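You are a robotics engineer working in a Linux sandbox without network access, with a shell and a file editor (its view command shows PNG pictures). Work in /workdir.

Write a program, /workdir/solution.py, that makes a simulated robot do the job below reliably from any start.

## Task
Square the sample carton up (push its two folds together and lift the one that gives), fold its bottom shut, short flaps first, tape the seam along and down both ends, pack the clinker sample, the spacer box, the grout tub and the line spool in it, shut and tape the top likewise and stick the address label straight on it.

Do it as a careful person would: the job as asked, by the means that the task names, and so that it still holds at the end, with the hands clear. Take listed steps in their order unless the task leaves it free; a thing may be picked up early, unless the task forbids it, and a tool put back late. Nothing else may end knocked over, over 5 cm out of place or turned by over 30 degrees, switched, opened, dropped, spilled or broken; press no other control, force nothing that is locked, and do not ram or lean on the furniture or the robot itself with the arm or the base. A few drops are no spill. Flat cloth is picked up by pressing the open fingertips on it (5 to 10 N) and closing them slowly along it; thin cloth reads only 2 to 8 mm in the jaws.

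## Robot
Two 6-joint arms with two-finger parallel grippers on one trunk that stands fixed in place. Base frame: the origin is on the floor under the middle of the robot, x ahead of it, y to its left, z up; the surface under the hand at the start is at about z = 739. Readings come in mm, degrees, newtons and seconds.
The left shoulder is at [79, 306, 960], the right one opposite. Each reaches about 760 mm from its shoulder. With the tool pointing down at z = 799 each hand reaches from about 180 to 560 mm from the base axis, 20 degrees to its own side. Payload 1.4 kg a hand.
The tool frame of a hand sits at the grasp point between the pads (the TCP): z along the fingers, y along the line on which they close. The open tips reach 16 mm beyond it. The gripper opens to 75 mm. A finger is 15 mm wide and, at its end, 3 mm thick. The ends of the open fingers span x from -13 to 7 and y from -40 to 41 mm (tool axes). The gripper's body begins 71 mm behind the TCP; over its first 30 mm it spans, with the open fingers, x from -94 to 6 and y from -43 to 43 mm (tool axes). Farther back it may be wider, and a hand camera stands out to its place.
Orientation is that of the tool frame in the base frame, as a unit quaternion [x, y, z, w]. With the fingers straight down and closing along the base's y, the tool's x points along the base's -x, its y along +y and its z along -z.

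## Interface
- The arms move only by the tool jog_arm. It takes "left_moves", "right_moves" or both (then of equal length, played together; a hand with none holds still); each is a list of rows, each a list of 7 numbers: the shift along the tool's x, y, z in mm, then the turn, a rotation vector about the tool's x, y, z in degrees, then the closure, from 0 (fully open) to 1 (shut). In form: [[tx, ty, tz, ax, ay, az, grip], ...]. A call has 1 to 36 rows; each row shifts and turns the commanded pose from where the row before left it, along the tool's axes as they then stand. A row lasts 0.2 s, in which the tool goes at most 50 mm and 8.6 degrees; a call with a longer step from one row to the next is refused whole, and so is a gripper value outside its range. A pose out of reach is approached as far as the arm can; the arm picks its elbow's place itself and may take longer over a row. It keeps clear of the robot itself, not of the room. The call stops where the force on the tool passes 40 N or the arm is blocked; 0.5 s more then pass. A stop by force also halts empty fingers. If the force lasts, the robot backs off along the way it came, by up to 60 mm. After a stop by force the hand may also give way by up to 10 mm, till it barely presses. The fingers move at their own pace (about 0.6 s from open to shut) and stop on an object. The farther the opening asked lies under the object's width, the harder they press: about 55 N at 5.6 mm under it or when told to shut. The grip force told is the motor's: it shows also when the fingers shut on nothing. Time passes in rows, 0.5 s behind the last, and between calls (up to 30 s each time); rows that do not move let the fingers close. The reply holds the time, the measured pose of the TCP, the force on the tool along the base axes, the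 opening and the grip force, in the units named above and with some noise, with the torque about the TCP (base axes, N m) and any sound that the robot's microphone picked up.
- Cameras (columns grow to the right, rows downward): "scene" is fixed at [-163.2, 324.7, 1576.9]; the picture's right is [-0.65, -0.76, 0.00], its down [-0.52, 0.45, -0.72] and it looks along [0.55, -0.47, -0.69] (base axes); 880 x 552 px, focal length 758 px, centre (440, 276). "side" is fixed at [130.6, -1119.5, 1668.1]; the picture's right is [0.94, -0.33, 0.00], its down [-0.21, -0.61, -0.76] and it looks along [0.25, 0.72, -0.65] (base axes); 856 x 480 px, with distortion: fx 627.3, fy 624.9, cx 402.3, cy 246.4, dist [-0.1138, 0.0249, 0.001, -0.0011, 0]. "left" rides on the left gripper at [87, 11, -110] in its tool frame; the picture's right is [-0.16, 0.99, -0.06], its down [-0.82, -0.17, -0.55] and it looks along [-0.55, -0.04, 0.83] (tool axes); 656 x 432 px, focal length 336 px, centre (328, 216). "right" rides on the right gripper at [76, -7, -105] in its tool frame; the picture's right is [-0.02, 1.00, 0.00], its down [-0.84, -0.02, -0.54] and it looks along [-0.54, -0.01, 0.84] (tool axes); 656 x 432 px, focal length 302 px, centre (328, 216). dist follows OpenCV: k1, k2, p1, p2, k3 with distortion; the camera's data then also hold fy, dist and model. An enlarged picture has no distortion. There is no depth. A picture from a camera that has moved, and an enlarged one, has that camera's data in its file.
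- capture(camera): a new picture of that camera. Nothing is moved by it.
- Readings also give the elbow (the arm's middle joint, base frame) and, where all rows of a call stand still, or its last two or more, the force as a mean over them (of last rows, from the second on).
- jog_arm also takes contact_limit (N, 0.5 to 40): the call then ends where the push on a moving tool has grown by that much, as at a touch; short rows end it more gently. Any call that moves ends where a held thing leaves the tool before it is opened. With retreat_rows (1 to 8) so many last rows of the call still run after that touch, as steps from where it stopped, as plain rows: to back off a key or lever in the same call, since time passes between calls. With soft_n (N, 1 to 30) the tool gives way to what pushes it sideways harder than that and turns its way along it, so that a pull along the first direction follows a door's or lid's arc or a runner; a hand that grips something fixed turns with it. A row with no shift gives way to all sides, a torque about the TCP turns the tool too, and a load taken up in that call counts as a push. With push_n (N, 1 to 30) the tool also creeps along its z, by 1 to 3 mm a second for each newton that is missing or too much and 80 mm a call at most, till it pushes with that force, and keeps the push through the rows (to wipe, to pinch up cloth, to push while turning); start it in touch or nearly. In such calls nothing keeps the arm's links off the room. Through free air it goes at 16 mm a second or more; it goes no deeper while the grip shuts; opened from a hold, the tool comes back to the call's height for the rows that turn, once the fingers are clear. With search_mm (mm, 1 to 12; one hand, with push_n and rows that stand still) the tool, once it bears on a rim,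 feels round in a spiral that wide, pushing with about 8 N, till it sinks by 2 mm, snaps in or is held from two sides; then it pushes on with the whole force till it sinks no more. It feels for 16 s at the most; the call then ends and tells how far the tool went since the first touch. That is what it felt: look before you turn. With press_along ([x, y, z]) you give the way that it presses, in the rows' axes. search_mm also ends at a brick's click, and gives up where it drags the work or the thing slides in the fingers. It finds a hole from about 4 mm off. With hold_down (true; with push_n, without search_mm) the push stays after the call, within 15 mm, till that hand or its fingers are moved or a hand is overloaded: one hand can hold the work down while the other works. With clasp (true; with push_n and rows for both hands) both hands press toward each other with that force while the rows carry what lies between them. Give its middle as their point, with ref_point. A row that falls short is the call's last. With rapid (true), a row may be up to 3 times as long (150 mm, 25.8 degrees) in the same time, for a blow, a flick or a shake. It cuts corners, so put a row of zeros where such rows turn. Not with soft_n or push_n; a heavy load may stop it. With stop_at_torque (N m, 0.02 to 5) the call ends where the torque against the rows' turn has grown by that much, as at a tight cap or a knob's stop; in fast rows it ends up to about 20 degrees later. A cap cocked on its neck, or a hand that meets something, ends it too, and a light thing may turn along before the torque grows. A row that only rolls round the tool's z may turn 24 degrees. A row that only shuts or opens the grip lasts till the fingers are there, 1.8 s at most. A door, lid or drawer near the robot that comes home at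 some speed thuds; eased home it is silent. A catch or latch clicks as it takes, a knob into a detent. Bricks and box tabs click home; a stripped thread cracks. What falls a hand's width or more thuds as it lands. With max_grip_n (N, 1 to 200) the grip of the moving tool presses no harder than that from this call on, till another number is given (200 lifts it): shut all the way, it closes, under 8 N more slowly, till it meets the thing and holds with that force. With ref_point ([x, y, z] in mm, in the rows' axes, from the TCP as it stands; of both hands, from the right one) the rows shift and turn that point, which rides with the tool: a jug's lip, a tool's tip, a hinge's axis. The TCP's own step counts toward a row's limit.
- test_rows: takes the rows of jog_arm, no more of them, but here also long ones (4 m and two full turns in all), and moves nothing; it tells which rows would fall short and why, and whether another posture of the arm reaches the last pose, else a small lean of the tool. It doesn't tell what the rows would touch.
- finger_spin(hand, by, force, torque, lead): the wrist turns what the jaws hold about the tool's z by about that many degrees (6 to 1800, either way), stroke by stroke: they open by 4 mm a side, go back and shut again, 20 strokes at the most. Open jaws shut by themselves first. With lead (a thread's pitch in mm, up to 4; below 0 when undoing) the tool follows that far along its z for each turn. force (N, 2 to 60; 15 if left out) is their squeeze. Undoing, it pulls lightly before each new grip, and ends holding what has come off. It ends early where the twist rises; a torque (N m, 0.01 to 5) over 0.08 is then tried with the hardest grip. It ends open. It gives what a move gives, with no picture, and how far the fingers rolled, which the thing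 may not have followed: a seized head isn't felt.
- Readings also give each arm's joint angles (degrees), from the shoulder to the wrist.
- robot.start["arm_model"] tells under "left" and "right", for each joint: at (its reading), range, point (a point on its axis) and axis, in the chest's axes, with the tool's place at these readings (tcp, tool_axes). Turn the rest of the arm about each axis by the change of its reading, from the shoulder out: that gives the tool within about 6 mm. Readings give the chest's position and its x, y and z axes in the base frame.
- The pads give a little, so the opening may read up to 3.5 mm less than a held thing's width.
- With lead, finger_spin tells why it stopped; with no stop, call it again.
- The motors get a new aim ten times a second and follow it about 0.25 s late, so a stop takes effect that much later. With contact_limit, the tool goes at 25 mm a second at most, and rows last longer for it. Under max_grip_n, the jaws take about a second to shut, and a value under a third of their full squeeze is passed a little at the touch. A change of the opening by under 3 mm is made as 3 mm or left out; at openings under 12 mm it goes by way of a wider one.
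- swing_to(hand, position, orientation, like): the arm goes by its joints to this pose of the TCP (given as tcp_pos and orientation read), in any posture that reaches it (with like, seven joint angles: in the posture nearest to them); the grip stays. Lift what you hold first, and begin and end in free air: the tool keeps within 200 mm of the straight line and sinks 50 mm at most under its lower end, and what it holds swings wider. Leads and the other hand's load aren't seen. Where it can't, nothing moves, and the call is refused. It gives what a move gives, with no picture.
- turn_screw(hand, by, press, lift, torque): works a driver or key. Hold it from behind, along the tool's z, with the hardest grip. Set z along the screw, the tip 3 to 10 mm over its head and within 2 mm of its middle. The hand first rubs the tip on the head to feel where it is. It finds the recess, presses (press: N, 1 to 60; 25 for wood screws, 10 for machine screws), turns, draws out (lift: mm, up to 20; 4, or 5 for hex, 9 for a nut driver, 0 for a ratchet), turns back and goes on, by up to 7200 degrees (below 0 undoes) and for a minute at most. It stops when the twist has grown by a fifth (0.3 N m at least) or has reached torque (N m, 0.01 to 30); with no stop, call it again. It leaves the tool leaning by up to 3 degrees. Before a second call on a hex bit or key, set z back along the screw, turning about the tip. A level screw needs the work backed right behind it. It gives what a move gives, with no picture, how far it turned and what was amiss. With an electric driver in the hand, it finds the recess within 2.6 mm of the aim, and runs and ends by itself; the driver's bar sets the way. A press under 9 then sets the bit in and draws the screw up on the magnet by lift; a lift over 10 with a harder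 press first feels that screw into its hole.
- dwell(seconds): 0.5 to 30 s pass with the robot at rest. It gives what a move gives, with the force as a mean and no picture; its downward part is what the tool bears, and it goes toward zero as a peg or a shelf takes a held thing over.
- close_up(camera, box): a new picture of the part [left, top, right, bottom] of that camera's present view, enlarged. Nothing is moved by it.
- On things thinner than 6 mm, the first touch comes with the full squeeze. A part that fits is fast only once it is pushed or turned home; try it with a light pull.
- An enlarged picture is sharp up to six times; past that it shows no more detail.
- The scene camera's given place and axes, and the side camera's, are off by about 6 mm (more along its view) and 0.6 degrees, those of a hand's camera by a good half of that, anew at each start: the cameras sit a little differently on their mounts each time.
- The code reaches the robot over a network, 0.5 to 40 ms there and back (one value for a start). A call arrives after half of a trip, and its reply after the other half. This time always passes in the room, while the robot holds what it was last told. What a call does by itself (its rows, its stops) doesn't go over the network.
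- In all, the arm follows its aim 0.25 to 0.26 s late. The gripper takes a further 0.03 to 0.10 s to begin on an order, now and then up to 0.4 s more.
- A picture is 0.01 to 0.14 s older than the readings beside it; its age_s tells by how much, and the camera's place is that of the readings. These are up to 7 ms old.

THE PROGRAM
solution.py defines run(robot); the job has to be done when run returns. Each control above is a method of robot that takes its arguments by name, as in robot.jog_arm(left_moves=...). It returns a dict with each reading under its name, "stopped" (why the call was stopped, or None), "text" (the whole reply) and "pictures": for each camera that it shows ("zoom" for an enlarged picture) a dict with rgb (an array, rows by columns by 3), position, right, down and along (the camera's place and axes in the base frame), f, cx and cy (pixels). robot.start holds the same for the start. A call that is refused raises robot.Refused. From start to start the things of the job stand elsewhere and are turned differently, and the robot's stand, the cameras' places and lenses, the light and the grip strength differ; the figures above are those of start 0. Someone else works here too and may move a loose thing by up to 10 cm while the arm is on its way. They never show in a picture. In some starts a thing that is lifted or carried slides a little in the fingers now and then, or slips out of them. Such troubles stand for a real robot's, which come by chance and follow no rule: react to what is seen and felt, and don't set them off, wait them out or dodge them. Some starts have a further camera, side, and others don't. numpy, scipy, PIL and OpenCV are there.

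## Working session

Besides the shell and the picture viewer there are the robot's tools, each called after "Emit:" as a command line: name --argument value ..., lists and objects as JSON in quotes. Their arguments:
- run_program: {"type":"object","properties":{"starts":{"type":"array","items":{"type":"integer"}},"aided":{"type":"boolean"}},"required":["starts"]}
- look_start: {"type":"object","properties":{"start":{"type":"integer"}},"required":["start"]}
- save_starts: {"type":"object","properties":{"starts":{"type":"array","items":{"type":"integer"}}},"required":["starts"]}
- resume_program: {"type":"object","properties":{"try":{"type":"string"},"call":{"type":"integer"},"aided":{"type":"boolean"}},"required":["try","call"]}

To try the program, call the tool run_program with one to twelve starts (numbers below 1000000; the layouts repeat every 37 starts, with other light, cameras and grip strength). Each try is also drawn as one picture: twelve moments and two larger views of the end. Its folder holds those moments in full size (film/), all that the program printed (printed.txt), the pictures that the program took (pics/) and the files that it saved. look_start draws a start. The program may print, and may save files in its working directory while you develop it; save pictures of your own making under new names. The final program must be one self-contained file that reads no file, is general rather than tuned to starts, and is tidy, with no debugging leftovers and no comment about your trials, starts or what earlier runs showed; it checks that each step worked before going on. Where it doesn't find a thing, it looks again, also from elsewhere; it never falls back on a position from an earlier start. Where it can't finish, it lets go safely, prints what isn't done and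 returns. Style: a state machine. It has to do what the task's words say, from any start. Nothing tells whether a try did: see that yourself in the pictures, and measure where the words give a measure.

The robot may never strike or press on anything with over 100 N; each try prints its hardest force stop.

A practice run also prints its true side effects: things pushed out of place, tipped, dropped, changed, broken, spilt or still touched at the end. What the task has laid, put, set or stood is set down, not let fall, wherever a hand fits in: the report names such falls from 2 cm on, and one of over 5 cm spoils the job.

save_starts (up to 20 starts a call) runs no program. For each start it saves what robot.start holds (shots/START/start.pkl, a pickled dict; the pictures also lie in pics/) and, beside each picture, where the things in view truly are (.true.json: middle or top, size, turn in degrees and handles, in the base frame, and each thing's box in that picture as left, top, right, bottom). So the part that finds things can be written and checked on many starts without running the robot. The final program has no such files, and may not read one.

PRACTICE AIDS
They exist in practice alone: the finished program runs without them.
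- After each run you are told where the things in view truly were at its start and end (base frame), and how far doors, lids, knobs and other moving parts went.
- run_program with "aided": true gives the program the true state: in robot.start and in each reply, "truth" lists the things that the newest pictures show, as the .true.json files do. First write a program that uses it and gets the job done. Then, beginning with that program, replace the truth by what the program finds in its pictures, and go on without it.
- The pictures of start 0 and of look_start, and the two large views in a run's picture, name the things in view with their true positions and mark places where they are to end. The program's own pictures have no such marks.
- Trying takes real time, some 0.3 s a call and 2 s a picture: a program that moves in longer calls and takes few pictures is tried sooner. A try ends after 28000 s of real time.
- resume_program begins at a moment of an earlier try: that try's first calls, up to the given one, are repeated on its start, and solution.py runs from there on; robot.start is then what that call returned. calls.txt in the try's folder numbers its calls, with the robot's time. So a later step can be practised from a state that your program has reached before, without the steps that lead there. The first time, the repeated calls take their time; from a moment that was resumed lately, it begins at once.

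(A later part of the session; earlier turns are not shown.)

```bash
cd /workdir && cat src/k_job.py
```

```text
# ---------------------------------------------------------------- the job

WORK_PLACES = ((470, -225, 33), (485, -200, 35), (445, -250, 30))
HAND_OVER = vec(340, 20)
SLOTS = {"grout tub": (-12, -74), "line spool": (40, 72), "clinker sample": (-26, 22), "spacer box": (38, -8)}
STEPS = ("find the things", "square the carton up", "shut and tape the bottom", *(f"pack the {name}" for name in SLOTS),
         "shut and tape the top", "stick the label on", "put the tape gun back")


def swept(frame, xs, ys):
    """Balls that cover a rectangle on the bench."""
    x, y = (np.linspace(low + 20, high - 20, int(high - low) // 30) for low, high in (xs, ys))
    return carried(frame, np.array([(*point, 20, 20) for point in itertools.product(x, y)]))


def work_space(place):
    """The part of the bench that the carton and the hands need at a work place."""
    return np.vstack([swept(placed(*place), (-115, 120), (-150, 150)), swept(placed(*place), (-85, 0), (-230, -150)),
                      swept(placed(*place), (-40, 40), (140, 200))])


class Job:
    """The state machine: each state is a method that does and checks one step and returns the next state."""

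    def __init__(self, robot):
        self.rig = Rig(robot)
        self.left, self.right = self.rig.hands
        self.scene = Scene(self.rig)
        self.porter = Porter(self.rig, self.scene)
        self.work_place = self.gun_home = self.squaring = self.fork = self.twist = None
        self.to_do, self.rivals, self.pushes = list(STEPS), [], itertools.cycle(PUSHES)
        self.history, self.flaps_apart, self.strip = [], False, None

    def run(self):
        state = self.survey
        while self.to_do and self.count(self.recover) < 7 and self.count(state) < 30:
            self.history.append((self.to_do[0], state))
            try:
                state = state()
            except Trouble as trouble:
                print(f"Trouble in trying to {self.to_do[0]}: {trouble}")
                state = self.recover
        for move in (self.let_go, *(functools.partial(hand.travel, REST[hand.side]) for hand in self.rig.hands)):
            with contextlib.suppress(Trouble):
                move()
        print("Not done: " + "; ".join(self.to_do) if self.to_do else "The carton is packed, taped and labelled.")

    def count(self, state, recent=0):
        """How often a state has been entered for the present step, at all or among some recent states."""
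        return self.history[-recent:].count((self.to_do[0], state))

    def step_done(self):
        del self.to_do[0]
        return self.decide

    def decide(self):
        """Choose the state that suits the carton and the next step."""
        carton, step = self.scene.carton, self.to_do[0]
        if step == "square the carton up":
            return self.clear if carton.corner < 42 else self.step_done()
        if carton.lying:
            return self.stand
        if self.strip:
            return self.check_tape
        if carton.corner < 76 and not carton.sealed and carton.flaps.max() < 20:
            return self.true_up
        if step.startswith(("shut", "pack")) and self.astray():
            return self.realign
        if step.startswith("pack") and not carton.sealed:
            return self.tip_over
        if carton.flaps[:2].min() < 10 and not self.flaps_apart:
            return self.spread
        if step == "shut and tape the bottom":
            return self.ready_gun
        if step == "stick the label on":
            return self.stick_label if len(self.left.load) else self.peel_label
        return {"shut and tape the top": self.fold_short, "put the tape gun back": self.tidy}.get(step, self.pack)

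    def recover(self):
        """Free the hands and see how things stand."""
        self.let_go()
        if self.to_do[0] == "find the things":
            return self.survey
        carton = self.inspect(shift=14, turn=6, corner=8 * (not self.scene.carton.sealed), flaps=3, rivals=self.rivals)
        self.rivals = []
        if carton.corner < 8:
            self.scene.note(CARTON, carton.place)
            self.find_flat_carton()
        if self.to_do[0].startswith("shut") and not carton.lying and not self.strip:
            self.scene.read_flaps()
        return self.decide

    # ---- shared moves

    def let_go(self):
        for hand in self.rig.hands[::-1]:
            hand.back_off()
        if self.porter.under_way:
            self.porter.break_off()

    def astray(self):
        """Whether the carton is too far off the work place; with its long flaps down, only once that may have made trouble."""
        carton = self.scene.carton
        miss = carton.place - self.work_place
        matters = carton.flaps[2:].min() < 45 or self.count(self.recover) > 0
        return matters and max(norm(miss[:2]) / 9, abs(miss[2]) / 2) > 1 + 0.3 * self.count(self.realign, 8)

    def watch(self, hand):
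        """Stand by, looking at the carton."""
        post = self.scene.viewpoint(hand, self.scene.carton.frame[:3, 3], *((420, 50) if hand is self.right else (540, 0)))
        hand.travel(post, None if len(hand.load) else 75)

    def inspect(self, **doubts):
        for hand in self.rig.hands:
            self.watch(hand)
        self.right.move(self.right.aim)
        return self.follow(**doubts)

    def follow(self, **doubts):
        if not self.scene.track(**doubts):
            raise Trouble("the carton is not as expected")
        return self.scene.carton

    def find_flat_carton(self):
        for hand in self.rig.hands:
            self.watch(hand)
        return self.scene.locate(CARTON, self.right)

    def park(self, name, keep_out, suits=None):
        """Bring an item to the free place nearest to where both hands reach, of those that suit."""
        spots = sorted(itertools.product(range(240, 600, 15), range(-160, 440, 15)), key=lambda spot: norm(spot - HAND_OVER))
        places = ((*spot, yaw) for spot in spots for yaw in KINDS[name].yaws[::3])
        goals = list(itertools.islice(filter(suits, self.porter.free_places(name, places, keep_out)), 0, 24, 3))
        if not goals:
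            raise Trouble(f"there is no room to set the {name} aside")
        hand = self.porter.bring(name, self.rig.hands, Site(goals))
        self.scene.locate(name, hand)
        hand.travel(REST[hand.side])

    def shift_gun(self, places):
        goals = list(itertools.islice(places, 30))
        if not goals:
            raise Trouble("there is no room for the tape gun")
        self.scene.locate(GUN, self.porter.bring(GUN, [self.right], Site(goals)))

    # ---- states

    def survey(self):
        views = self.scene.survey()
        for name in KINDS:
            self.scene.find(name, views)
        for name in (CARTON, GUN, FEEDER, *LOADS):
            if name not in self.rig.things:
                self.scene.locate(name, self.right if name in (CARTON, GUN) else self.left)
        self.scene.review((CARTON, GUN, *LOADS))
        self.gun_home = self.scene.places[GUN]

        def merit(place):
            space = work_space(place)
            footing = apply(inverse(self.scene.edge) @ placed(*place), (-84, END, 0))[0]
            crowd = sum(block_clearance(space, self.rig.things[name]) < 0 for name in (*LOADS, GUN))
            return min(footing + 10, block_clearance(space, self.rig.things[FEEDER]), 20) - 3 * crowd

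        self.work_place = max(WORK_PLACES, key=merit)
        return self.step_done()

    def in_the_way(self, space):
        return [name for name in (*LOADS, GUN) if name in self.rig.things and block_clearance(space, self.rig.things[name]) < 5]

    def plan_squaring(self):
        """The plan for the nearest place at which the carton can be opened with the fewest things set aside."""
        here, going = self.scene.carton.place, self.in_the_way(work_space(self.work_place))
        loose = [block for name in (*LOADS, GUN) if name not in going for block in self.rig.things[name]]
        places = sorted(itertools.product(range(425, 540, 20), range(-320, -40, 20), (here[2], *range(-20, 31, 10))),
                        key=lambda place: norm((place - here) * (1, 1, 2)))
        places, draws = [place for place in places if norm((place - here) * (1, 1, 2)) > 14], self.count(self.draw)

        def plans():
            for place in [here] * int(here[0] > 405) + places:
                footing = apply(inverse(self.scene.edge) @ placed(*place), [(-50, 110, 0), (-50, -270, 0)])[:, 0].min()
                plan = Squaring(self.rig, place, loose) if footing > (0 if place is here else 12) else None
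                if plan and (plan.margin > max(2 - 2 * draws, -3) if place is here else plan.margin > 2 and plan.allows_drawing(here)):
                    yield plan

        return choose(itertools.islice(plans(), 15), lambda plan: -len(set(self.in_the_way(plan.space)) - set(going)),
                      "square the carton up", enough=-draws)

    def clear(self):
        """Set aside what lies where the hands or the carton have to go."""
        self.squaring = self.plan_squaring()
        keep_out = np.vstack([work_space(self.work_place), self.squaring.space])
        crowd = sorted(self.in_the_way(keep_out), key=lambda name: -self.scene.places[name][1])
        if not crowd:
            return self.square if self.squaring.place is self.scene.carton.place else self.draw
        if crowd[0] == GUN:
            shifts = itertools.product(range(-150, 61, 15), range(-150, 1, 15), range(-30, 31, 15))
            self.shift_gun(self.porter.free_places(GUN, self.scene.places[GUN] + sorted(shifts, key=norm), keep_out))
        else:
            self.park(crowd[0], keep_out)
        return self.clear

    def arrive(self, legs):
        """Bring hands (hand: legs) over the flat carton; tell whether it and the things round it still lie as they did."""
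        for hand, way in legs.items():
            hand.travel(way["reach"][0], 0)
        moved = self.scene.carton.corner < 8 and self.scene.review((CARTON, GUN, *LOADS))
        if moved:
            self.find_flat_carton()
        return not moved

    def draw(self):
        """Draw the flat carton to the place where it is to be opened."""
        goal, legs = self.squaring.place, self.squaring.drawing(self.scene.carton.place)
        if not legs or self.scene.carton.corner > 20:
            raise Trouble("there is no room to draw the carton")
        if not self.arrive(legs):
            return self.clear
        for hand, way in legs.items():
            hand.move(*way["reach"][1:], step=10)
        self.rig.move({hand: way["draw"] for hand, way in legs.items()}, step=9, hold=2)
        probe(self, 'drawn ' + ''.join(I((h.tool - h.aim.tool)[:3, 3]) for h in legs))
        self.rig.move({hand: way["leave"] for hand, way in legs.items()}, step=10)
        self.scene.note(CARTON, goal)
        self.find_flat_carton()
        print('  goal', I(goal))
        return self.clear

    def square(self):
        """Push the two folds together, lift the one that gives and lead it so far over that it springs back square."""
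        plan, start, offsets = self.squaring, self.scene.carton.corner, []
        if not self.arrive({hand: plan.legs(hand) for hand in self.rig.hands}):
            return self.clear
        for hand in self.rig.hands:
            _, near, on_bench = plan.legs(hand)["reach"]
            hand.move(near, step=15)
            hand.settle()
            hand.move(on_bench.tool, on_bench, step=5, hold=2)
            offsets.append((hand.tool - on_bench.tool)[2, 3] * Z)
        higher, harder = next(self.pushes) if start < 8 else (0, 0.6)
        near, stop = plan.legs(self.left, offsets[0])["aim"]
        self.left.move(near, step=5)
        self.left.settle()
        self.left.move(stop, hold=1)
        offsets = vec(*offsets) + (self.left.tool - stop.tool)[:3, 3] @ plan.folds[:3, 0] * X + [0 * Z, higher * Z]
        left, right = (plan.legs(hand, offset, harder, start) for hand, offset in zip(self.rig.hands, offsets))
        self.rivals = [plan.carton(corner) for corner in range(2, 93, 15)]
        self.right.move(*right["aim"], step=5)
        height = right["creep"][-1].tool[2, 3]
        for tolerance in np.linspace(0.7, 1.5, 8):
            right = plan.legs(self.right, offsets[1], harder, start)
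            self.right.move(*right["creep"], step=5, hold=1)
            error = self.right.tool[2, 3] - height
            print('  creep %.1f' % error)
            if abs(error) < tolerance:
                break
            offsets[1] -= 0.7 * error * Z
        for stop, push in zip(left["open"], right["open"]):
            self.rig.move({self.left: [stop], self.right: [push]}, step=6)
            excess = norm(apply(self.left.tool - self.right.tool, TIP)) - norm(apply(stop.tool - push.tool, TIP))
            seen_push(self, excess)
            if excess < -30:
                raise Trouble("a fingertip slid off its fold")
        probe(self, 'span %.1f' % excess)
        if excess > 5:
            self.rig.move({self.left: left["undo"], self.right: right["undo"]}, step=8)
            raise Trouble("neither fold gave")
        self.rig.move({self.left: left["rise"], self.right: right["rise"]}, step=9)
        self.scene.note_carton(plan.carton(90))
        if (self.right.aim.tool - self.right.tool)[2, 3] > 20:
            raise Trouble("a fingertip slid off its fold")
        self.left.move(*left["leave"], step=10)
        self.left.travel(REST["left"])
        self.right.move(*right["over"], step=9, hold=20)
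        probe(self, 'over')
        self.right.move(*right["leave"], step=9)
        if self.inspect(shift=10, turn=3, corner=8, rivals=self.rivals[3:6]).corner < 42:
            raise Trouble("the carton did not open")
        self.rivals = []
        return self.step_done()

    def stand(self):
        """Pinch the upper flap of the lying carton and roll the carton upright at the work place."""
        carton, space = self.scene.carton, work_space(self.work_place)
        self.scene.review(LOADS)
        for name in set(self.in_the_way(space)) - {GUN}:
            self.park(name, space)
        upright = Carton(*self.work_place, False, carton.sealed, carton.corner)
        self.rivals = [carton, upright]
        options = {self.right: ((20, 30, 40, 50), (0, 8, 16, 24), (0, 20, -20, 35, -35), (0, 40, -30), (0, 180)),
                   self.left: ((20, 30, 40), (0,), (45, 55), (55,), (0,))}
        ways = ((hand, raising(carton, upright, y, aside, roll, droop, lean))
                for hand in options for droop, lean, aside, y, roll in itertools.product(*options[hand]))

        def score(way):
            hand, path = way
            margin = hand.margin(path[:2], self.rig.obstacles("backdrop"), 75)
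            return margin if margin < -3 else min(margin, hand.margin(path[2:], self.rig.obstacles("backdrop", CARTON), 50))

        hand, path = choose(ways, score, "stand the carton up", enough=10)
        hand.other.travel(REST[hand.other.side])
< truncated lines 303-374 >
...)
        self.left.leave(legs["leave"], 10)

    def gun_room(self, place):
        """How well the gun can be taken up for work from a place; a hand that has to lean far counts against it."""
        tool, _, room = self.porter.pick_up(self.right, GUN, WORKING_GRIP, place)
        return room - 20 * (abs(tool[2, 1]) > 0.2)

    def ready_gun(self):
        """Turn the gun on the bench, if need be, so that the hand can take it the right way round."""
        here = self.scene.places[GUN]
        if self.gun_room(here) > 8:
            return self.fold_short
        shifts = itertools.product(range(-150, 61, 30), range(-150, 91, 30), range(0, 131, 10))
        places = self.porter.free_places(GUN, here + sorted(shifts, key=norm), work_space(self.work_place))
        self.shift_gun(place for place in places if self.gun_room(place) > 14 and self.gun_room(place - 6 * Z) > 14)
        return self.ready_gun

    def lead_long_flaps(self, way, purpose):
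        """Pinch a long flap with each hand and lead both through the legs of a way."""
        (left, right), carton = self.rig.hands, self.scene.carton
        grips = {left: ((20, 60), (10, 64), (10, 68), (50, 62)), right: ((-10, 10), (-10, 20), (-10, 30), (-40, 20))}
        legs = {hand: hand.choose((way(hand, carton, *grip) for grip in grips[hand]), purpose, 40) for hand in grips}

        def both(leg):
            return {hand: legs[hand][leg] for hand in legs}

        for hand in legs:
            hand.reach(legs[hand]["reach"], 40)
        self.pinch(left, right)
        self.rig.move(both("press"), step=6, turn=4, hold=14)
        probe(self, 'apart')
        self.rig.move(both("ease"), step=8, hold=1)
        left.jaws = right.jaws = 30
        self.rig.move({hand: [hand.aim] for hand in legs}, hold=2)
        self.rig.move(both("leave"), step=12)

    def true_up(self):
        """Square up an upright carton that has sprung back too far."""
        self.lead_long_flaps(shearing, "true the carton up")
        self.scene.note_carton(Carton(*self.scene.carton.place, False, False, 86))
        self.watch(self.right)
        self.inspect(shift=10, turn=5, corner=8, flaps=4)
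        return self.decide

    def spread(self):
        """Bend the long flaps apart, so that they stay clear of the short ones and of what is packed."""
        self.lead_long_flaps(spreading, "spread the flaps")
        self.scene.expect({FRONT: -8, BACK: -8})
        self.watch(self.right)
        self.inspect(shift=8, turn=3, corner=0 if self.scene.carton.sealed else 4, flaps=4)
        self.flaps_apart = True
        return self.decide

    def fold_short(self):
        """Fold a short flap that still stands, so far down that it stays low."""
        hand, carton = self.right, self.scene.carton
        if carton.flaps[:2].min() > 58:
            return self.hold_shut if carton.flaps.min() > 72 else self.fold_long
        k = int(carton.flaps[1] <= 58)
        legs = hand.choose((short_fold(hand, carton.frame, 1 - 2 * k, carton.flaps[k], pitch) for pitch in (15, 20, 10, 30, 40)),
                           "fold a short flap", 40)
        self.watch(self.left)
        hand.reach(legs["reach"], 50)
        self.pinch(hand)
        hand.move(*legs["fold"], step=8, turn=5)
        for (*_, hand.jaws), aim in zip(UNPINCHING, legs["open"]):
            hand.move(aim, step=12, turn=7)
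        hand.move(*legs["press"], step=8, hold=10)
        probe(self, 'pressed')
        hand.move(*legs["leave"], step=12)
        self.scene.expect({k: 70})
        if self.inspect(shift=10, turn=4, corner=4, flaps=3, unknown=[k]).flaps[k] < 10:
            self.flaps_apart = False
        return self.decide

    def fold_long(self):
        """Fold the long flaps with the left hand while the right one keeps down what is shut."""
        left, right = self.rig.hands
        carton = self.scene.carton
        back, front = (left.choose((long_fold(left, carton.frame, way, carton.flaps[k], pitch) for pitch in (72, 78, 84, 90)),
                                   "fold a long flap", 40) for way, k in ((1, BACK), (-1, FRONT)))
        iron = right.choose((ironing(right, carton.frame, lean) for lean in (14, 20, 26, 32, 38)), "keep the short flaps down")
        keep = right.choose((keeping(right, carton.frame, lean) for lean in (0, 4, 8, 12, 16, 24)), "keep the long flaps down", 45)
        left.reach(back["reach"], 40)
        self.pinch(left)
        right.travel(iron["reach"][0], 0)
        if carton.flaps[2:].max() < 22:
            right.move(*iron["reach"][1:], step=12, hold=2)
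            probe(self, 'iron')
            self.bend(back["begin"])
            right.move(*iron["leave"], step=20)
        self.bend(back["fold"])
        right.move(*keep["reach"], step=12)
        probe(self, 'back')
        self.unpinch(back)
        right.move(*keep["back"], step=8)
        self.scene.expect({LEFT: 90, RIGHT: 90, BACK: 90})
        left.reach(front["reach"], 40)
        self.pinch(left)
        self.bend(front["begin"])
        self.bend(front["fold"])
        probe(self, 'front')
        right.move(*keep["lift"], step=10)
        right.jaws = 45
        right.move(*keep["spread"], step=8, hold=1)
        right.settle()
        right.move(*keep["both"], step=8, hold=1)
        probe(self, 'both')
        self.unpinch(front)
        probe(self, 'out')
        right.move(*keep["shut"], step=8, hold=1)
        probe(self, 'shut')
        self.scene.expect({FRONT: 90})
        return self.hold_shut

    def hold_shut(self):
        """Take both long flaps over with the left hand, so that the right one is free for the gun."""
        left, right = self.rig.hands
        box = self.follow(shift=10, corner=2).frame
        self.fork = left.choose((forking(left, box, pitch) for pitch in (45, 52, 60)), "hold the long flaps", 49, [right.aim])
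        left.reach(self.fork["reach"], 49)
        for aim in self.fork["press"]:
            left.move(aim, step=10)
        right.leave([right.aim.tool, shifted(right.aim.tool, 15 * Z)])
        self.watch(right)
        if self.follow(unknown=(FRONT, BACK)).flaps.min() < 72:
            raise Trouble("the long flaps are not shut")
        self.scene.expect({FRONT: 90, BACK: 90})
        return self.tape

    def tape(self):
        """Tape the seam from the right wall to the left one; halfway the left hand makes room and holds a corner."""
        left, right = self.rig.hands
        gun = self.porter.approach(GUN, lambda: self.porter.plan(GUN, [right], Site([self.scene.places[GUN]]), [WORKING_GRIP]))
        gun = self.porter.take(gun)
        skew = np.clip(0.7 * (self.work_place[2] - self.scene.carton.place[2]), -2, 4)
        right.travel(taping(right, self.scene.carton.frame, gun.grip, skew)["reach"][0], step=25)
        right.settle()
        box, grip = self.follow().frame, self.porter.true_grip(gun)
        legs = taping(right, box, grip, skew)
        holds = (pressing(left, box, spot, pointing(yaw, pitch, roll), 16)
                 for spot, pitch, yaw, roll in itertools.product(((64, 88), (70, 98)), (68, 75), (-122, -129), (-70, -50)))
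        hold = left.choose(holds, "hold the carton for taping", 0, [aim for leg in list(legs)[4:] for aim in legs[leg]])
        right.move(legs["reach"][-1], step=15)
        right.settle()
        heard = right.move(*legs["stick"], step=8, hold=5)
        probe(self, 'stick')
        if "rip" not in heard and not any("rip" in right.move(aim, step=6, hold=3) for aim in legs["urge"]):
            raise Trouble("the tape did not take")
        heard = right.move(*legs["begin"], step=6, turn=4)
        if gap(right.tool, right.aim.tool)[0] > 28:
            raise Trouble("the gun is caught")
        left.leave(self.fork["leave"])
        left.reach(hold["reach"], 0)
        for aim in hold["press"]:
            left.move(aim, step=10)
        heard += right.move(*legs["along"], step=7, turn=4)
        self.tape_end(box, grip, skew)
        self.strip = "broken" if "snap" in heard else "whole"
        right.move(*legs["leave"], step=15)
        left.leave(hold["leave"])
        left.travel(REST["left"])
        self.porter.put(gun._replace(put=gun.put @ inverse(gun.grip) @ self.porter.true_grip(gun)), 30)
        return self.check_tape

    def tape_end(self, box, grip, skew):
        """Roll over the left edge and down the wall, pulling harder where the gun stays behind, and cut the tape."""
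        hand, roller, drag = self.right, apply(inverse(grip), ROLLER + 29 * Z), 0.4
        for leg, way in (("edge", box[:3, 1]), ("end", -Z)):
            hand.move(*taping(hand, box, grip, skew, drag)[leg], step=5, turn=4, hold=1)
            for _ in range(3):
                distance, force = hand.lag(roller, way)
                probe(self, '%s lag %.0f' % (leg, distance))
                if distance < 4:
                    break
                drag = min(drag + force, 8)
                hand.move(taping(hand, box, grip, skew, drag)[leg][-1], step=7, turn=4, hold=1)
        for aim in taping(hand, box, grip, skew, drag)["cut"]:
            heard = hand.move(aim, step=8, turn=3, hold=1)
            probe(self, 'cut')
            if "snap" in heard:
                break

    def check_tape(self):
        """Look at the new strip, also from the right, where no fixed camera may see it."""
        wall = self.scene.carton.wall(RIGHT)
        view = self.scene.look(self.right, wall[:3, 3], 280, heading(-wall[:3, 0]) - self.right.bearing(wall[:3, 3]) - 15, 35)
        self.inspect()
        self.scene.views.append(view)
        strip, self.strip = self.strip, None
        if strip == "broken" or not all(self.scene.tape_shows()):
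            raise Trouble("the tape does not lie along the seam and down both ends")
        return self.step_done()

    def tip_over(self):
        """Clasp the carton by its end walls and roll it onto its back, short of the feeder."""
        carton = self.scene.carton
        x, y = carried(inverse(carton.frame), outline(self.rig.things[FEEDER])).T[:2]
        pull = np.clip(280 - x[y < 150].min(initial=999), 144, 180)
        leans = sorted(itertools.product((35, 50, 65, 80), (0, 10, 20, 30, 42)), key=lambda lean: lean[1] - lean[0])
        lying = Carton(*apply(carton.frame, (6, 22, 0))[:2], carton.place[2], True, True, carton.corner)
        self.rivals = [carton, lying]
        self.clasp(lambda hand: (tipping(hand, carton.frame, pull, *lean) for lean in leans), "tip the carton over")
        self.scene.note_carton(lying)
        self.inspect(shift=12, turn=5, flaps=3)
        return self.stand

    def pack(self):
        """Put the next item into its place in the carton, by way of the middle of the bench if it is out of reach."""
        name, carton = self.to_do[0].removeprefix("pack the "), self.scene.carton
        slot = carton.frame[:3, :2] @ SLOTS[name]
        site = Site([carton.place + slot + 90 * Z], 8.0, (200 * Z - slot / 3, 120 * Z, 48 * Z), -10.0, 6.0)
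        hands = self.rig.hands[::-1]
        holds = sorted(((self.porter.stance(hand, name, grip, site)[2], hand, grip) for hand in hands
                        for grip in handling(name, self.scene.places[name]).grips), key=lambda hold: -min(hold[0], site.enough))
        least = max(min(holds[0][0], 3) - 2 * self.count(self.pack), -3)

        def handy(place):
            return any(room > least + 1 and self.porter.pick_up(hand, name, grip, place)[2] > 5 for room, hand, grip in holds[:4])

        if self.porter.plan(name, hands, site).margin < least:
            self.park(name, outline(carton.blocks()), handy)
        self.porter.bring(name, hands, site)
        self.scene.track()
        return self.step_done()

    def peel_label(self):
        """Peel the label off the feeder, held so that it can be laid along the seam."""
        left, box = self.left, self.scene.carton.frame
        self.scene.look(left, vec(*self.scene.places[FEEDER][:2], 75), 280)
        self.scene.locate(FEEDER, left)
        twists = [rot(roll * Z) @ rot(aside * Y) for aside in (0, -20, 20, -40, 40) for roll in (-90, 90)]
        ways = ((peeling(left, self.scene.places[FEEDER], pitch, twist), twist) for twist in twists for pitch in (72, 80, 64, 56))

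        def score(way):
            return min(left.margin(whole(way[0]), self.rig.obstacles("backdrop", FEEDER), 26),
                       left.margin(whole(laying(left, box, 64, way[1])), self.rig.obstacles("backdrop", CARTON), 0))

        legs, self.twist = choose(ways, score, "take the label", 10)
        left.reach(legs["reach"], 26)
        left.grip(0, hold=3)
        left.carry(string_of_balls(30 * Z, 110 * Z, 35, 3))
        left.move(*legs["peel"], step=6)
        return self.stick_label

    def stick_label(self):
        """Lay the label beside the seam, hold it down while the left hand draws out, and dab it on."""
        left, right = self.rig.hands
        box = self.scene.carton.frame
        left.travel(laying(left, box, 64, self.twist)["reach"][0], step=20)
        left.carry()
        left.settle()
        self.scene.views = self.scene.glance(box[:3, 3], 260)
        held = self.scene.label_place(box @ HELD_LABEL, (5, 5, 5, 5, 2, 4))
        spot = box @ placed(*LABEL, -held[2]) @ pose(-held[0] * X)
        lay = left.choose((laying(left, spot, pitch, self.twist) for pitch in (64, 58, 70)), "lay the label")
        left.move(*lay["reach"], *lay["lay"], step=6)
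        left.settle()
        probe(self, 'laid', True)
        axes = choose((pointing(yaw, pitch, roll) for pitch in (20, 35) for yaw in (50, 0, 90) for roll in (50, 0, -50)),
                      lambda axes: right.margin(whole(pressing(right, box, LABEL, axes, 0)), self.rig.obstacles("backdrop", CARTON), 0),
                      "press the label")
        press = pressing(right, box, (LABEL[0], -20), axes, 12)
        right.reach(press["reach"], 0)
        right.move(*press["press"], step=8)
        left.jaws = 15
        left.move(*lay["open"], hold=3)
        left.leave(lay["leave"], 7)
        self.watch(left)
        right.move(*press["leave"], step=12)
        for y in range(-50, 51, 20):
            right.move(*whole(pressing(right, box, (LABEL[0], y), axes, 6)), step=14)
        box = self.inspect().frame
        if not self.scene.label_shows():
            raise Trouble("the label is not on the carton")
        skew = self.scene.label_place(box @ pose((*LABEL, TOP + 1)), (8, 8, 0, 0, 0, 4))[2]
        if abs(skew) > 8:
            print(f"The label lies {abs(skew):.0f} degrees askew.")
        return self.step_done()

    def tidy(self):
        """Put the gun back where it lay."""
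        miss = self.scene.places[GUN] - self.gun_home
        if norm(miss[:2]) < 25 and abs(wrap(miss[2])) < 12:
            return self.step_done()
        shifts = itertools.product(range(-20, 21, 10), range(-20, 21, 10), (0, -8, 8))
        self.shift_gun(iter(self.gun_home + sorted(shifts, key=norm)))
        return self.tidy
```

```bash
cd /workdir && sed -n 300,378p src/k_job.py
```

```text
        hand, path = choose(ways, score, "stand the carton up", enough=10)
        hand.other.travel(REST[hand.other.side])
        hand.travel(path[0], 75)
        hand.move(path[1], step=10)
        hand.settle()
        hand.grip(0, 10, hold=5)
        probe(self, 'light')
        hand.move(*path[2:5], step=10)
        self.pinch(hand, widest=15)
        hand.move(*path[5:-1], step=15, hold=2)
        hand.grip(50, hold=2)
        self.scene.note_carton(upright)
        hand.move(path[-1], step=12)
        self.flaps_apart = False
        self.inspect(shift=12, turn=5, corner=0 if carton.sealed else 10, flaps=4)
        self.rivals = []
        return self.decide

    def realign(self):
        """Bring the upright carton back to the work place."""
        carton = self.scene.carton
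        goal = carton.moved(self.work_place)
        if carton.flaps[2:].min() < 45:
            self.tow(carton, goal)
        else:
            self.clasp(lambda hand: (shoving(hand, carton.frame, goal.frame, lean) for lean in (50, 65, 80, 35)), "shift the carton")
        self.scene.note_carton(goal)
        self.inspect(shift=10, turn=4, corner=0 if carton.sealed else 4, flaps=4)
        return self.decide

    def tow(self, carton, goal):
        """Draw the carton by one of its long flaps."""
        blocks = self.rig.obstacles("backdrop", CARTON)
        drag = 0.5 * sum(weight for name, (_, weight) in LOADS.items() if f"pack the {name}" not in self.to_do)
        grips = ((self.right, 0, 0), (self.right, 0, 20), (self.right, -20, 35), (self.left, 20, 60), (self.right, -80, 55))
        ways = ((hand, towing(hand, carton.frame, goal.frame, drag, way, carton.flaps[k], *grip))
                for hand, *grip in grips for way, k in ((-1, FRONT), (1, BACK)) if carton.flaps[k] < 45)

        def score(way):
            hand, legs = way
            return min(hand.margin(whole(legs), blocks, 50), hand.margin(legs["reach"], carton.blocks()[:2], 50))

        hand, legs = choose(ways, score, "draw the carton to its place", 10)
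        self.watch(hand.other)
        hand.reach(legs["reach"], 50)
        self.pinch(hand)
        hand.move(*legs["draw"], step=9, turn=4, hold=2)
        hand.grip(40, hold=2)
        hand.leave(legs["leave"])

    def clasp(self, ways, purpose):
        """Move the carton between both hands, each of which takes one of its ways."""
        legs = {hand: hand.choose(ways(hand), purpose, 75) for hand in self.rig.hands[::-1]}
        for hand in legs:
            hand.reach(legs[hand]["reach"], 75)
        for leg in ("clasp", "lead", "leave"):
            self.rig.move({hand: way[leg] for hand, way in legs.items()}, step=9, turn=6, hold=2)
            probe(self, leg)

    def pinch(self, *hands, widest=6):
        for hand in hands:
            hand.jaws = 0
        self.rig.move({hand: [hand.aim] for hand in hands}, hold=3, max_grip_n=200.0)
        if not all(1.2 < hand.width < widest for hand in hands):
            raise Trouble("the fingers did not get the flap")

    def bend(self, targets):
        self.left.move(*targets, step=8, turn=5, hold=2)
        if not 1.2 < self.left.width < 8 or gap(self.left.tool, self.left.aim.tool)[0] > 20:
            raise Trouble("the flap does not follow the left hand")

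    def unpinch(self, legs):
        self.left.jaws = 24
        self.left.move(*legs["open"], hold=2)
        self.left.leave(legs["leave"], 10)

    def gun_room(self, place):
        """How well the gun can be taken up for work from a place; a hand that has to lean far counts against it."""
```

```bash
cd /workdir && cat src/j_porter.py
```

```text
# ---------------------------------------------------------------- carrying things

Handling = collections.namedtuple("Handling", "width squeeze weight centre balls grips turns leans")
Transfer = collections.namedtuple("Transfer", "name hand grip take put goal site margin")
Site = collections.namedtuple("Site", "places floor descent play enough", defaults=(0.0, (70 * Z, 20 * Z), 10.0, 14.0))
Site.__doc__ = """Where a thing may be set down: places (x, y, yaw), their height, the way down, the jaws' play, the room asked."""
LOADS = {"clinker sample": (30, 2.5), "grout tub": (12, 0.8), "line spool": (15, 0.5), "spacer box": (10, 0.5)}  # squeeze, weight
REST = {"left": pose((260, 400, 210), pointing(20)), "right": pose((210, -490, 210), pointing(-50))}
WORKING_GRIP = pose((-86, HANDLE[1], 28), pointing(0, 10, 180))


def outline(blocks, spacing=14):
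    """Small balls along the edges of blocks."""
    points = np.vstack([apply(block.frame, edge_marks(block, spacing)[0] * block.half) for block in blocks])
    return np.column_stack([points, np.ones(len(points))])


def handling(name, place):
    """How a thing is held; its centre, its balls and the grips (tool poses) are given from under its middle."""
    if name == GUN:
        grips = [WORKING_GRIP, *(pose((x, HANDLE[1], 28), pointing(0, tilt)) for x, tilt in ((-92, 30), (-86, 45), (-106, 15)))]
        return Handling(21, 200, 4.5, vec(-14, -10, 29), carried(pose(29 * Z), gun_balls()), grips, (0,), range(-25, 26, 5))
    width, height = place[-2:]
    tilts = (*sorted(range(-35, 36, 5), key=abs), 45, 55)
    grips = [pose((0, 0, max(height - 7, 22) + abs(tilt) / 9), pointing(0, tilt)) for tilt in tilts]
    return Handling(width, *LOADS[name], height / 2 * Z, outline(KINDS[name].shape(0, 0, 0, *place[3:])[:1]), grips,
                    range(0, 360, 15 if len(place) == 5 else 180), range(-10, 11, 5))


class Porter:
    """Takes loose things up and sets them down."""

    def __init__(self, rig, scene):
        self.rig, self.scene, self.under_way = rig, scene, None

    def stance(self, hand, name, grip, site):
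        """The best tool pose for holding a thing by a grip at one of a site's places, that place, and its margin."""
        how, blocks = handling(name, self.scene.places[name]), self.rig.obstacles("backdrop", name)

        def tools():
            for lean, place, turn in itertools.product(sorted(how.leans, key=abs), site.places, how.turns):
                yield placed(*place[:2], place[2] + turn, site.floor) @ about(grip[:3, 3], lean * X) @ grip, place, lean

        def score(option):
            tool, _, lean = option
            margin = site.enough + 4
            for ups in ((0 * Z, *site.descent), np.linspace(*site.descent[:2], 5)[1:-1]):
                if margin > -3:
                    margin = min(margin, hand.margin([shifted(tool, up) for up in ups], blocks, how.width + site.play))
            return margin - abs(lean) * site.enough / 70

        (tool, place, _), margin = best_of(tools(), score, site.enough)
        return tool, place, margin

    def pick_up(self, hand, name, grip, place):
        return self.stance(hand, name, grip, Site([place], play=10.0))

    def plan(self, name, hands, site, grips=None):
        """The best way for one of the hands to bring a thing to a site."""
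        place = self.scene.places[name]

        def transfers():
            for hand, grip in itertools.product(hands, grips or handling(name, place).grips):
                take, _, first = self.pick_up(hand, name, grip, place)
                put, goal, second = self.stance(hand, name, grip, site) if first > -3 else (None, None, first)
                yield Transfer(name, hand, grip, take, put, goal, site, min(first, second))

        return best_of(transfers(), lambda transfer: transfer.margin, site.enough)[0]

    def approach(self, name, planner):
        """Bring a hand over a thing, look again, and plan anew for as long as the thing turns out to lie elsewhere."""
        for _ in range(4):
            transfer, before = planner(), self.scene.places[name]
            if transfer.margin < -3:
                raise Trouble(f"no hand can get at the {name}")
            hand = transfer.hand
            hand.travel(shifted(transfer.take, 70 * Z), 75)
            hand.settle()
            if self.scene.locate(name, hand) < 6:
                now = self.scene.places[name]
                turn = wrap(now[2] - before[2], 180) if len(KINDS[name].yaws) > 1 else 0
                take = placed(*now[:2], turn) @ inverse(placed(*before[:2], 0)) @ transfer.take
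                if gap(hand.tool, take)[0] > 80:
                    hand.travel(shifted(take, 70 * Z))
                return transfer._replace(take=take)
        raise Trouble(f"the {name} does not stay in its place")

    def take(self, transfer):
        """Lift a thing and return the transfer as it then stands: leaning fingers may hold it level, by two opposite edges."""
        name, hand, grip, tool = transfer[:4]
        how, slant = handling(name, self.scene.places[name]), abs(tool[2, 1])
        hand.jaws = opening = min(75, how.width + 18 + 30 * slant)
        hand.move(shifted(tool, 45 * Z), step=8)
        hand.settle()
        hand.move(tool, step=10)
        hand.settle()
        hand.grip(0, how.squeeze, hold=3)
        if not -7 < hand.width - how.width < 7 + 20 * slant:
            hand.grip(opening)
            hand.move(shifted(tool, 70 * Z), step=15)
            raise Trouble(f"the {hand.side} hand did not get the {name}")
        if hand.width - how.width > 5:
            grip = inverse(placed(*self.scene.places[name][:3])) @ tool
            put, goal, _ = self.stance(hand, name, grip, transfer.site)
            transfer = transfer._replace(grip=grip, put=put, goal=goal)
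        del self.rig.things[name]
        self.under_way = transfer
        self.hold(name, hand, grip)
        hand.move(shifted(tool, 70 * Z), step=12)
        return transfer

    def hold(self, name, hand, grip):
        how = handling(name, self.scene.places[name])
        hand.carry(carried(inverse(grip), how.balls), how.weight, apply(inverse(grip), how.centre))

    def true_grip(self, transfer):
        """The grip as the cameras show it, for a thing may slide in the fingers."""
        name, hand, grip = transfer[:3]
        blocks, tool = KINDS[name].shape(0, 0, 0, *self.scene.places[name][3:]), hand.tool

        def slid(*slip):
            return grip @ pose(slip[:3], rot(slip[3:]))

        def shape(*slip):
            return [block.moved(tool @ inverse(slid(*slip))) for block in blocks]

        hand.carry()
        views, others = self.scene.glance((tool @ inverse(grip))[:3, 3], 200), self.rig.obstacles("bench", "backdrop")
        fits = (fit(shape, vec(-slide, 0, 0, 0, 0, 0), (6, 1, 4, 0.5, 4, 0.5), views, others) for slide in range(0, 91, 15))
        (slip, _), quality = best_of(fits, lambda result: result[1], 0.42)
        seen_slip(self, name, slip, quality, views, [block.moved(tool @ inverse(slid(*slip))) for block in blocks], hand, grip)
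        grip = slid(*slip) if quality > 0.3 else grip
        self.hold(name, hand, grip)
        return grip

    def put(self, transfer, slack=16):
        """Set a thing down and let go, unless it comes to rest more than the slack above its place."""
        name, hand, site = transfer.name, transfer.hand, transfer.site
        load = carried(transfer.put, hand.load)
        tool = shifted(transfer.put, (site.floor - 1 - (load[:, 2] - load[:, 3]).min()) * Z)
        way = [shifted(tool, up) for up in site.descent]
        hand.travel(way[0], step=25)
        for stop in way[1:]:
            hand.move(stop, step=15)
            hand.settle()
        hand.move(tool, step=6, hold=1)
        if hand.tool[2, 3] > tool[2, 3] + slack:
            raise Trouble(f"something is in the way of the {name}")
        hand.carry()
        hand.move(tool, step=5)
        hand.grip(hand.width + 11, hold=2)
        self.scene.note(name, (*transfer.goal[:3], *self.scene.places[name][3:]), site.floor)
        self.under_way = None
        hand.move(*way[::-1], step=15)

    def break_off(self):
        """Put a thing that is under way back where it lay, or look for it if it has slipped out."""
        transfer = self.under_way
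        name, hand, place = transfer.name, transfer.hand, self.scene.places[transfer.name]
        if hand.width > handling(name, place).width - 8:
            self.put(transfer._replace(put=transfer.take, goal=place, site=Site([place])), 42)
            return
        self.under_way = None
        hand.carry()
        below = hand.tool @ inverse(transfer.grip)
        self.scene.note(name, (*below[:2, 3], heading(below[:, 0]), *place[3:]))
        self.scene.locate(name, hand)

    def bring(self, name, hands, site):
        def planner():
            transfer = self.plan(name, hands, site)
            transfer.hand.other.travel(REST[transfer.hand.other.side])
            return transfer

        transfer = self.take(self.approach(name, planner))
        self.put(transfer)
        return transfer.hand

    def free_places(self, name, places, keep_out):
        """Those of the places (x, y, yaw) where a thing lies on the bench, clear of other things and of some balls."""
        sizes, others = self.scene.places[name][3:], self.rig.obstacles("bench", "backdrop", name)
        balls, on_bench = handling(name, self.scene.places[name]).balls, inverse(self.scene.edge)
        known = carried(on_bench, outline(self.rig.obstacles("bench", "backdrop")))[:, 1]
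        for room, place in itertools.product((20, 9), places):
            there = carried(placed(*place), balls)
            inward, along = carried(on_bench, there).T[:2]
            if 10 < inward.min() and inward.max() < 350 and known.min() < along.min() and along.max() < known.max() + 10:
                way_down = np.vstack([there + (0, 0, up, 0) for up in (0, 25, 50, 75)])
                if block_clearance(way_down, others) > room and block_clearance(keep_out, KINDS[name].shape(*place, *sizes)) > 10:
                    yield place
```

```bash
cd /workdir && cat src/i_scene.py
```

```text
# ---------------------------------------------------------------- the scene

LINE_OF_SIGHT = unit((-0.3, 0, 0.95))


class Scene:
    """Where the things are, as last seen, and the ways to look at them."""

    def __init__(self, rig):
        self.rig, self.places, self.views = rig, {}, []
        self.carton = self.edge = None

    def note(self, name, place, floor=0.0):
        self.places[name] = vec(*place)
        self.rig.things[name] = [block.moved(pose(floor * Z)) for block in KINDS[name].shape(*place)]
        if name == CARTON:
            self.carton = Carton(*place, True, False, 2)

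    def note_carton(self, carton):
        self.carton, self.rig.things[CARTON] = carton, carton.blocks()

    def survey(self):
        """Look over the bench from many sides, calibrate on these views and find the bench in them."""
        rig, views, postures = self.rig, [], []
        rig.things = {"unseen": [Block(pose((600, 0, -39)), (900, 2000, 340)), Block(pose((820, 0, 111)), (400, 2000, 500))]}
        rig.right.travel(rig.right.chain.forward(vec(*SURVEY["right"][-1])), 0)
        for hand in rig.hands:
            for joints in SURVEY[hand.side]:
                hand.travel(hand.chain.forward(vec(*joints)), 0)
                hand.move(hand.aim)
                views.append(rig.see(hand.side))
                postures.append([rig.left.joints, rig.right.joints])
        for y in (130, -200, -530):
            views += rig.close_ups(vec(480, y, 0), 270)
        calibrate(rig, views, postures + postures[-1:] * (len(views) - len(postures)))
        self.edge = placed(*scan(bench_edge, (), np.arange(-14, 14, 0.5), views,
                                 lambda grid: (abs(grid[..., 1] + 200) < 3) & (grid[..., 0] < 430))[0])
        self.note_bench()
        return views

    def note_bench(self):
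        """The bench counts as a little lower than it is; a slanted wall stands for all that is at its back."""
        backdrop = self.edge @ pose((400, 0, 0), rot(35 * Y)) @ pose((100, 0, 150))
        self.rig.things = {"bench": [Block(self.edge @ pose((400, 0, -60)), (800, 2000, 100))],
                           "backdrop": [Block(backdrop, (200, 2000, 400))]}

    def clear_of(self, points, *but):
        """How far each point is from the nearest known thing on the bench."""
        blocks = self.rig.obstacles("bench", "backdrop", *but)
        return np.min([np.full(points.shape[:-1], 999.0), *(block.distance(points) for block in blocks)], axis=0)

    def find(self, name, views, radius=math.inf, least=0.35):
        """Look for a thing in these views within a radius of its last place; tell whether it was found."""
        kind, last = KINDS[name], self.places.get(name)
        sizes = kind.sizes if last is None else last[3:]
        spread = [4, 4, 0.7 * np.ptp(kind.yaws[:2]), *(0.06 * (last is None) * size for size in sizes)]
        others = self.rig.obstacles("bench", "backdrop", name)

        def allowed(grid):
            coarse = self.clear_of(grid[::4, ::4] * (1, 1, 0) + 20 * Z, name) > 5
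            near = True if last is None else np.linalg.norm(grid[..., :2] - last[:2], axis=-1) < radius
            return cv2.resize(np.uint8(coarse), grid.shape[1::-1]) * near * (apply(inverse(self.edge), grid)[..., 0] > 0)

        def fitted(guess):
            middle = vec(*guess[:2], 20)
            nearest = sorted((view for view in views if view.frames(middle)), key=lambda view: view.scale(middle))
            return fit(kind.shape, [*guess, *sizes], spread, nearest[:6], others)

        def fits():
            if last is not None:
                yield fitted(last[:3])
            yield from map(fitted, scan(kind.shape, sizes, kind.yaws, views, allowed))

        best, quality = best_of(fits(), lambda result: result[1], math.inf if last is None else 0.45)
        self.quality = quality
        if quality > least:
            self.note(name, best[0])
        return quality > least

    def review(self, names):
        """Note which of these things new pictures plainly show elsewhere; tell whether there are any."""
        views, moved = self.glance(vec(450, -170, 20), 400), False
        for name in names:
            last, carton = self.places[name], self.carton
            if self.find(name, views, 130, 0.42) and norm(self.places[name][:2] - last[:2]) > 9:
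                moved = True
            else:
                self.note(name, last)
                self.carton = carton
        return moved

    def viewpoint(self, hand, point, distance, turn=0, pitch=15):
        """A free pose from which the hand's camera looks at a point."""
        bearing = hand.bearing(point) + turn
        poses = (pose(point, pointing(bearing + aside, pitch + up)) @ pose(-hand.camera[:3, 3] - far * distance * LINE_OF_SIGHT)
                 for far in (1, 1.3, 0.85) for aside in (0, -25, 25, -50, 50) for up in (0, 15, -15, 30))
        return choose(poses, lambda tool: min(hand.margin([tool]), ball_clearance(hand.sweep([tool]), hand.other.body())),
                      "look at the work", enough=30, least=10)

    def look(self, hand, point, *stance):
        hand.travel(self.viewpoint(hand, point, *stance))
        hand.move(hand.aim)
        return self.rig.see(hand.side)

    def locate(self, name, hand):
        """Find a thing again, first from where the hand is and then from elsewhere; tell how far it has moved."""
        last = self.places.get(name, vec(460, 300 * hand.way - 100))
        middle = vec(*last[:2], 20)
        views = [self.rig.see(hand.side), *self.rig.close_ups(middle, 250)]
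        for turn, radius in ((0, 130), (35, 160), (-35, 250), (None, math.inf)):
            if self.find(name, views, radius):
                return norm(self.places[name][:2] - last[:2])
            if turn is not None:
                views.append(self.look(hand, middle, 380, turn))
        raise Trouble(f"the {name} is not to be seen")

    def glance(self, centre, radius):
        """New pictures from where the hands are and from the fixed cameras."""
        return [*(self.rig.see(side) for side in SIDES), *self.rig.close_ups(centre, radius)]

    def track(self, shift=6.0, turn=2.5, corner=0.0, flaps=0.0, unknown=(), rivals=()):
        """Correct the carton's state by new pictures and tell whether it was found.

        The numbers tell how unsure each part of the state is; unknown flaps may stand at any angle;
        rivals are quite other states that it may be in.
        """
        self.views = self.glance(self.carton.frame[:3, 3], 260)
        spread = vec(shift, shift, turn, corner, flaps, flaps, flaps, flaps)
        cartons = [self.carton, *rivals]
        carton, quality = self.best_fit(cartons, spread)
        if quality < 0.38:
            offsets = itertools.product(range(-120, 121, 48), range(-120, 121, 48), (0, -20, 20))
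            starts = (start.moved(start.place + offset) for offset, start in itertools.product(offsets, cartons))
            carton, quality = self.best_fit([carton, self.best_fit(starts, (16, 16, 8, 0, 0, 0, 0, 0))[0]], spread)
        self.quality = quality
        if quality > 0.28:
            self.note_carton(carton)
            for k in unknown:
                self.expect({k: self.flap_angle(k)})
        return quality > 0.28

    def best_fit(self, cartons, spread):
        """Of some guesses at the carton, the one that can be fitted best to the last views, fitted, and how well."""
        others = self.rig.obstacles("bench", "backdrop", CARTON)

        def fitted(old):
            def carton_at(x, y, yaw, corner, *flaps):
                return Carton(x, y, yaw, old.lying, old.sealed, corner, flaps)

            state, quality = fit(lambda *state: carton_at(*state).blocks(), (*old.place, old.corner, *old.flaps), spread, self.views, others)
            return carton_at(*state), quality

        return max(map(fitted, cartons), key=lambda result: result[1])

    def flap_angle(self, k, benefit=0.08):
        """The angle at which a flap shows best; the expected one has the benefit of the doubt."""
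        others = self.carton.blocks()
        del others[k]
        fits = (fit(lambda angle: [self.carton.flap(k, angle)], [start], [2], self.views, others) for start in range(-18, 91, 6))
        return max((quality + benefit * (abs(angle - self.carton.flaps[k]) < 12), angle) for (angle,), quality in fits)[1]

    def contrast(self, spot, aside, outward):
        """How much a spot of the carton stands out from the card beside it in the last views that face it; None if unseen."""
        points = apply(self.carton.frame, np.outer((-1, 0, 1), aside)[:, None] + np.outer(range(-6, 7, 3), X) + spot)
        colours = [contrasts(view.colours(points)).mean(1) for view in self.views
                   if unit(apply(inverse(self.carton.frame), view.frame[:3, 3]) - spot) @ outward > (0.05 if outward[2] else 0.5)
                   and in_sight(view, points.reshape(-1, 3), self.rig.obstacles("bench", "backdrop")).all()]
        return max((min(norm(middle - one), norm(middle - other)) for one, middle, other in colours), default=None)

    def covered(self, spots, aside, outward=Z):
        """For each of the spots that is in sight, whether something other than card shows there."""
        return [value > 0.075 for value in (self.contrast(spot, aside, outward) for spot in spots) if value is not None]

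    def tape_shows(self):
        """Whether the last views show tape along the seam, and whether on each end wall, as far as that is in sight."""
        top = self.covered([(0, y, TOP + 2) for y in range(-90, 91, 30)], 45 * X)
        ends = (self.covered([(0, way * (END + 3), z) for z in (24, 30)], 45 * X, way * Y) for way in (1, -1))
        return 2 * sum(top) > len(top), *(any(end) or not end for end in ends)

    def label_shows(self):
        return any(self.covered([(x, y, TOP + 2) for x in (-40, -55) for y in (-20, 0, 20)], 85 * Y))

    def label_place(self, expected, spread):
        """The label's middle and turn (x, y, yaw) on the carton, as the last views show it near a pose."""
        def blocks(*miss):
            return [Block(expected @ pose(miss[:3], rot(miss[3:])), (76, 114, 1))]

        miss, quality = fit(blocks, np.zeros(6), spread, self.views)
        seen_label(self, expected, miss, quality, blocks(*miss))
        miss *= quality > 0.3
        return vec(*(inverse(self.carton.frame) @ blocks(*miss)[0].frame)[:2, 3], miss[5])

    def read_flaps(self):
        """Take the angles of all flaps from the last views; what lies under a folded flap is shut, and likely so under tape."""
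        self.expect(dict.fromkeys(range(4), 90))
        front = self.flap_angle(FRONT, 0.15 * self.tape_shows()[0])
        self.expect({FRONT: front, BACK: front})
        self.expect({BACK: self.flap_angle(BACK, 0.15 if front > 72 else 0.05)})
        for k in (LEFT, RIGHT) * int(self.carton.flaps[2:].max() < 22):
            self.expect({k: self.flap_angle(k, 0)})

    def expect(self, angles):
        """Take some flaps (number: angle) to stand otherwise."""
        old = self.carton
        self.note_carton(Carton(*old.place, old.lying, old.sealed, old.corner, [angles.get(*flap) for flap in enumerate(old.flaps)]))
```

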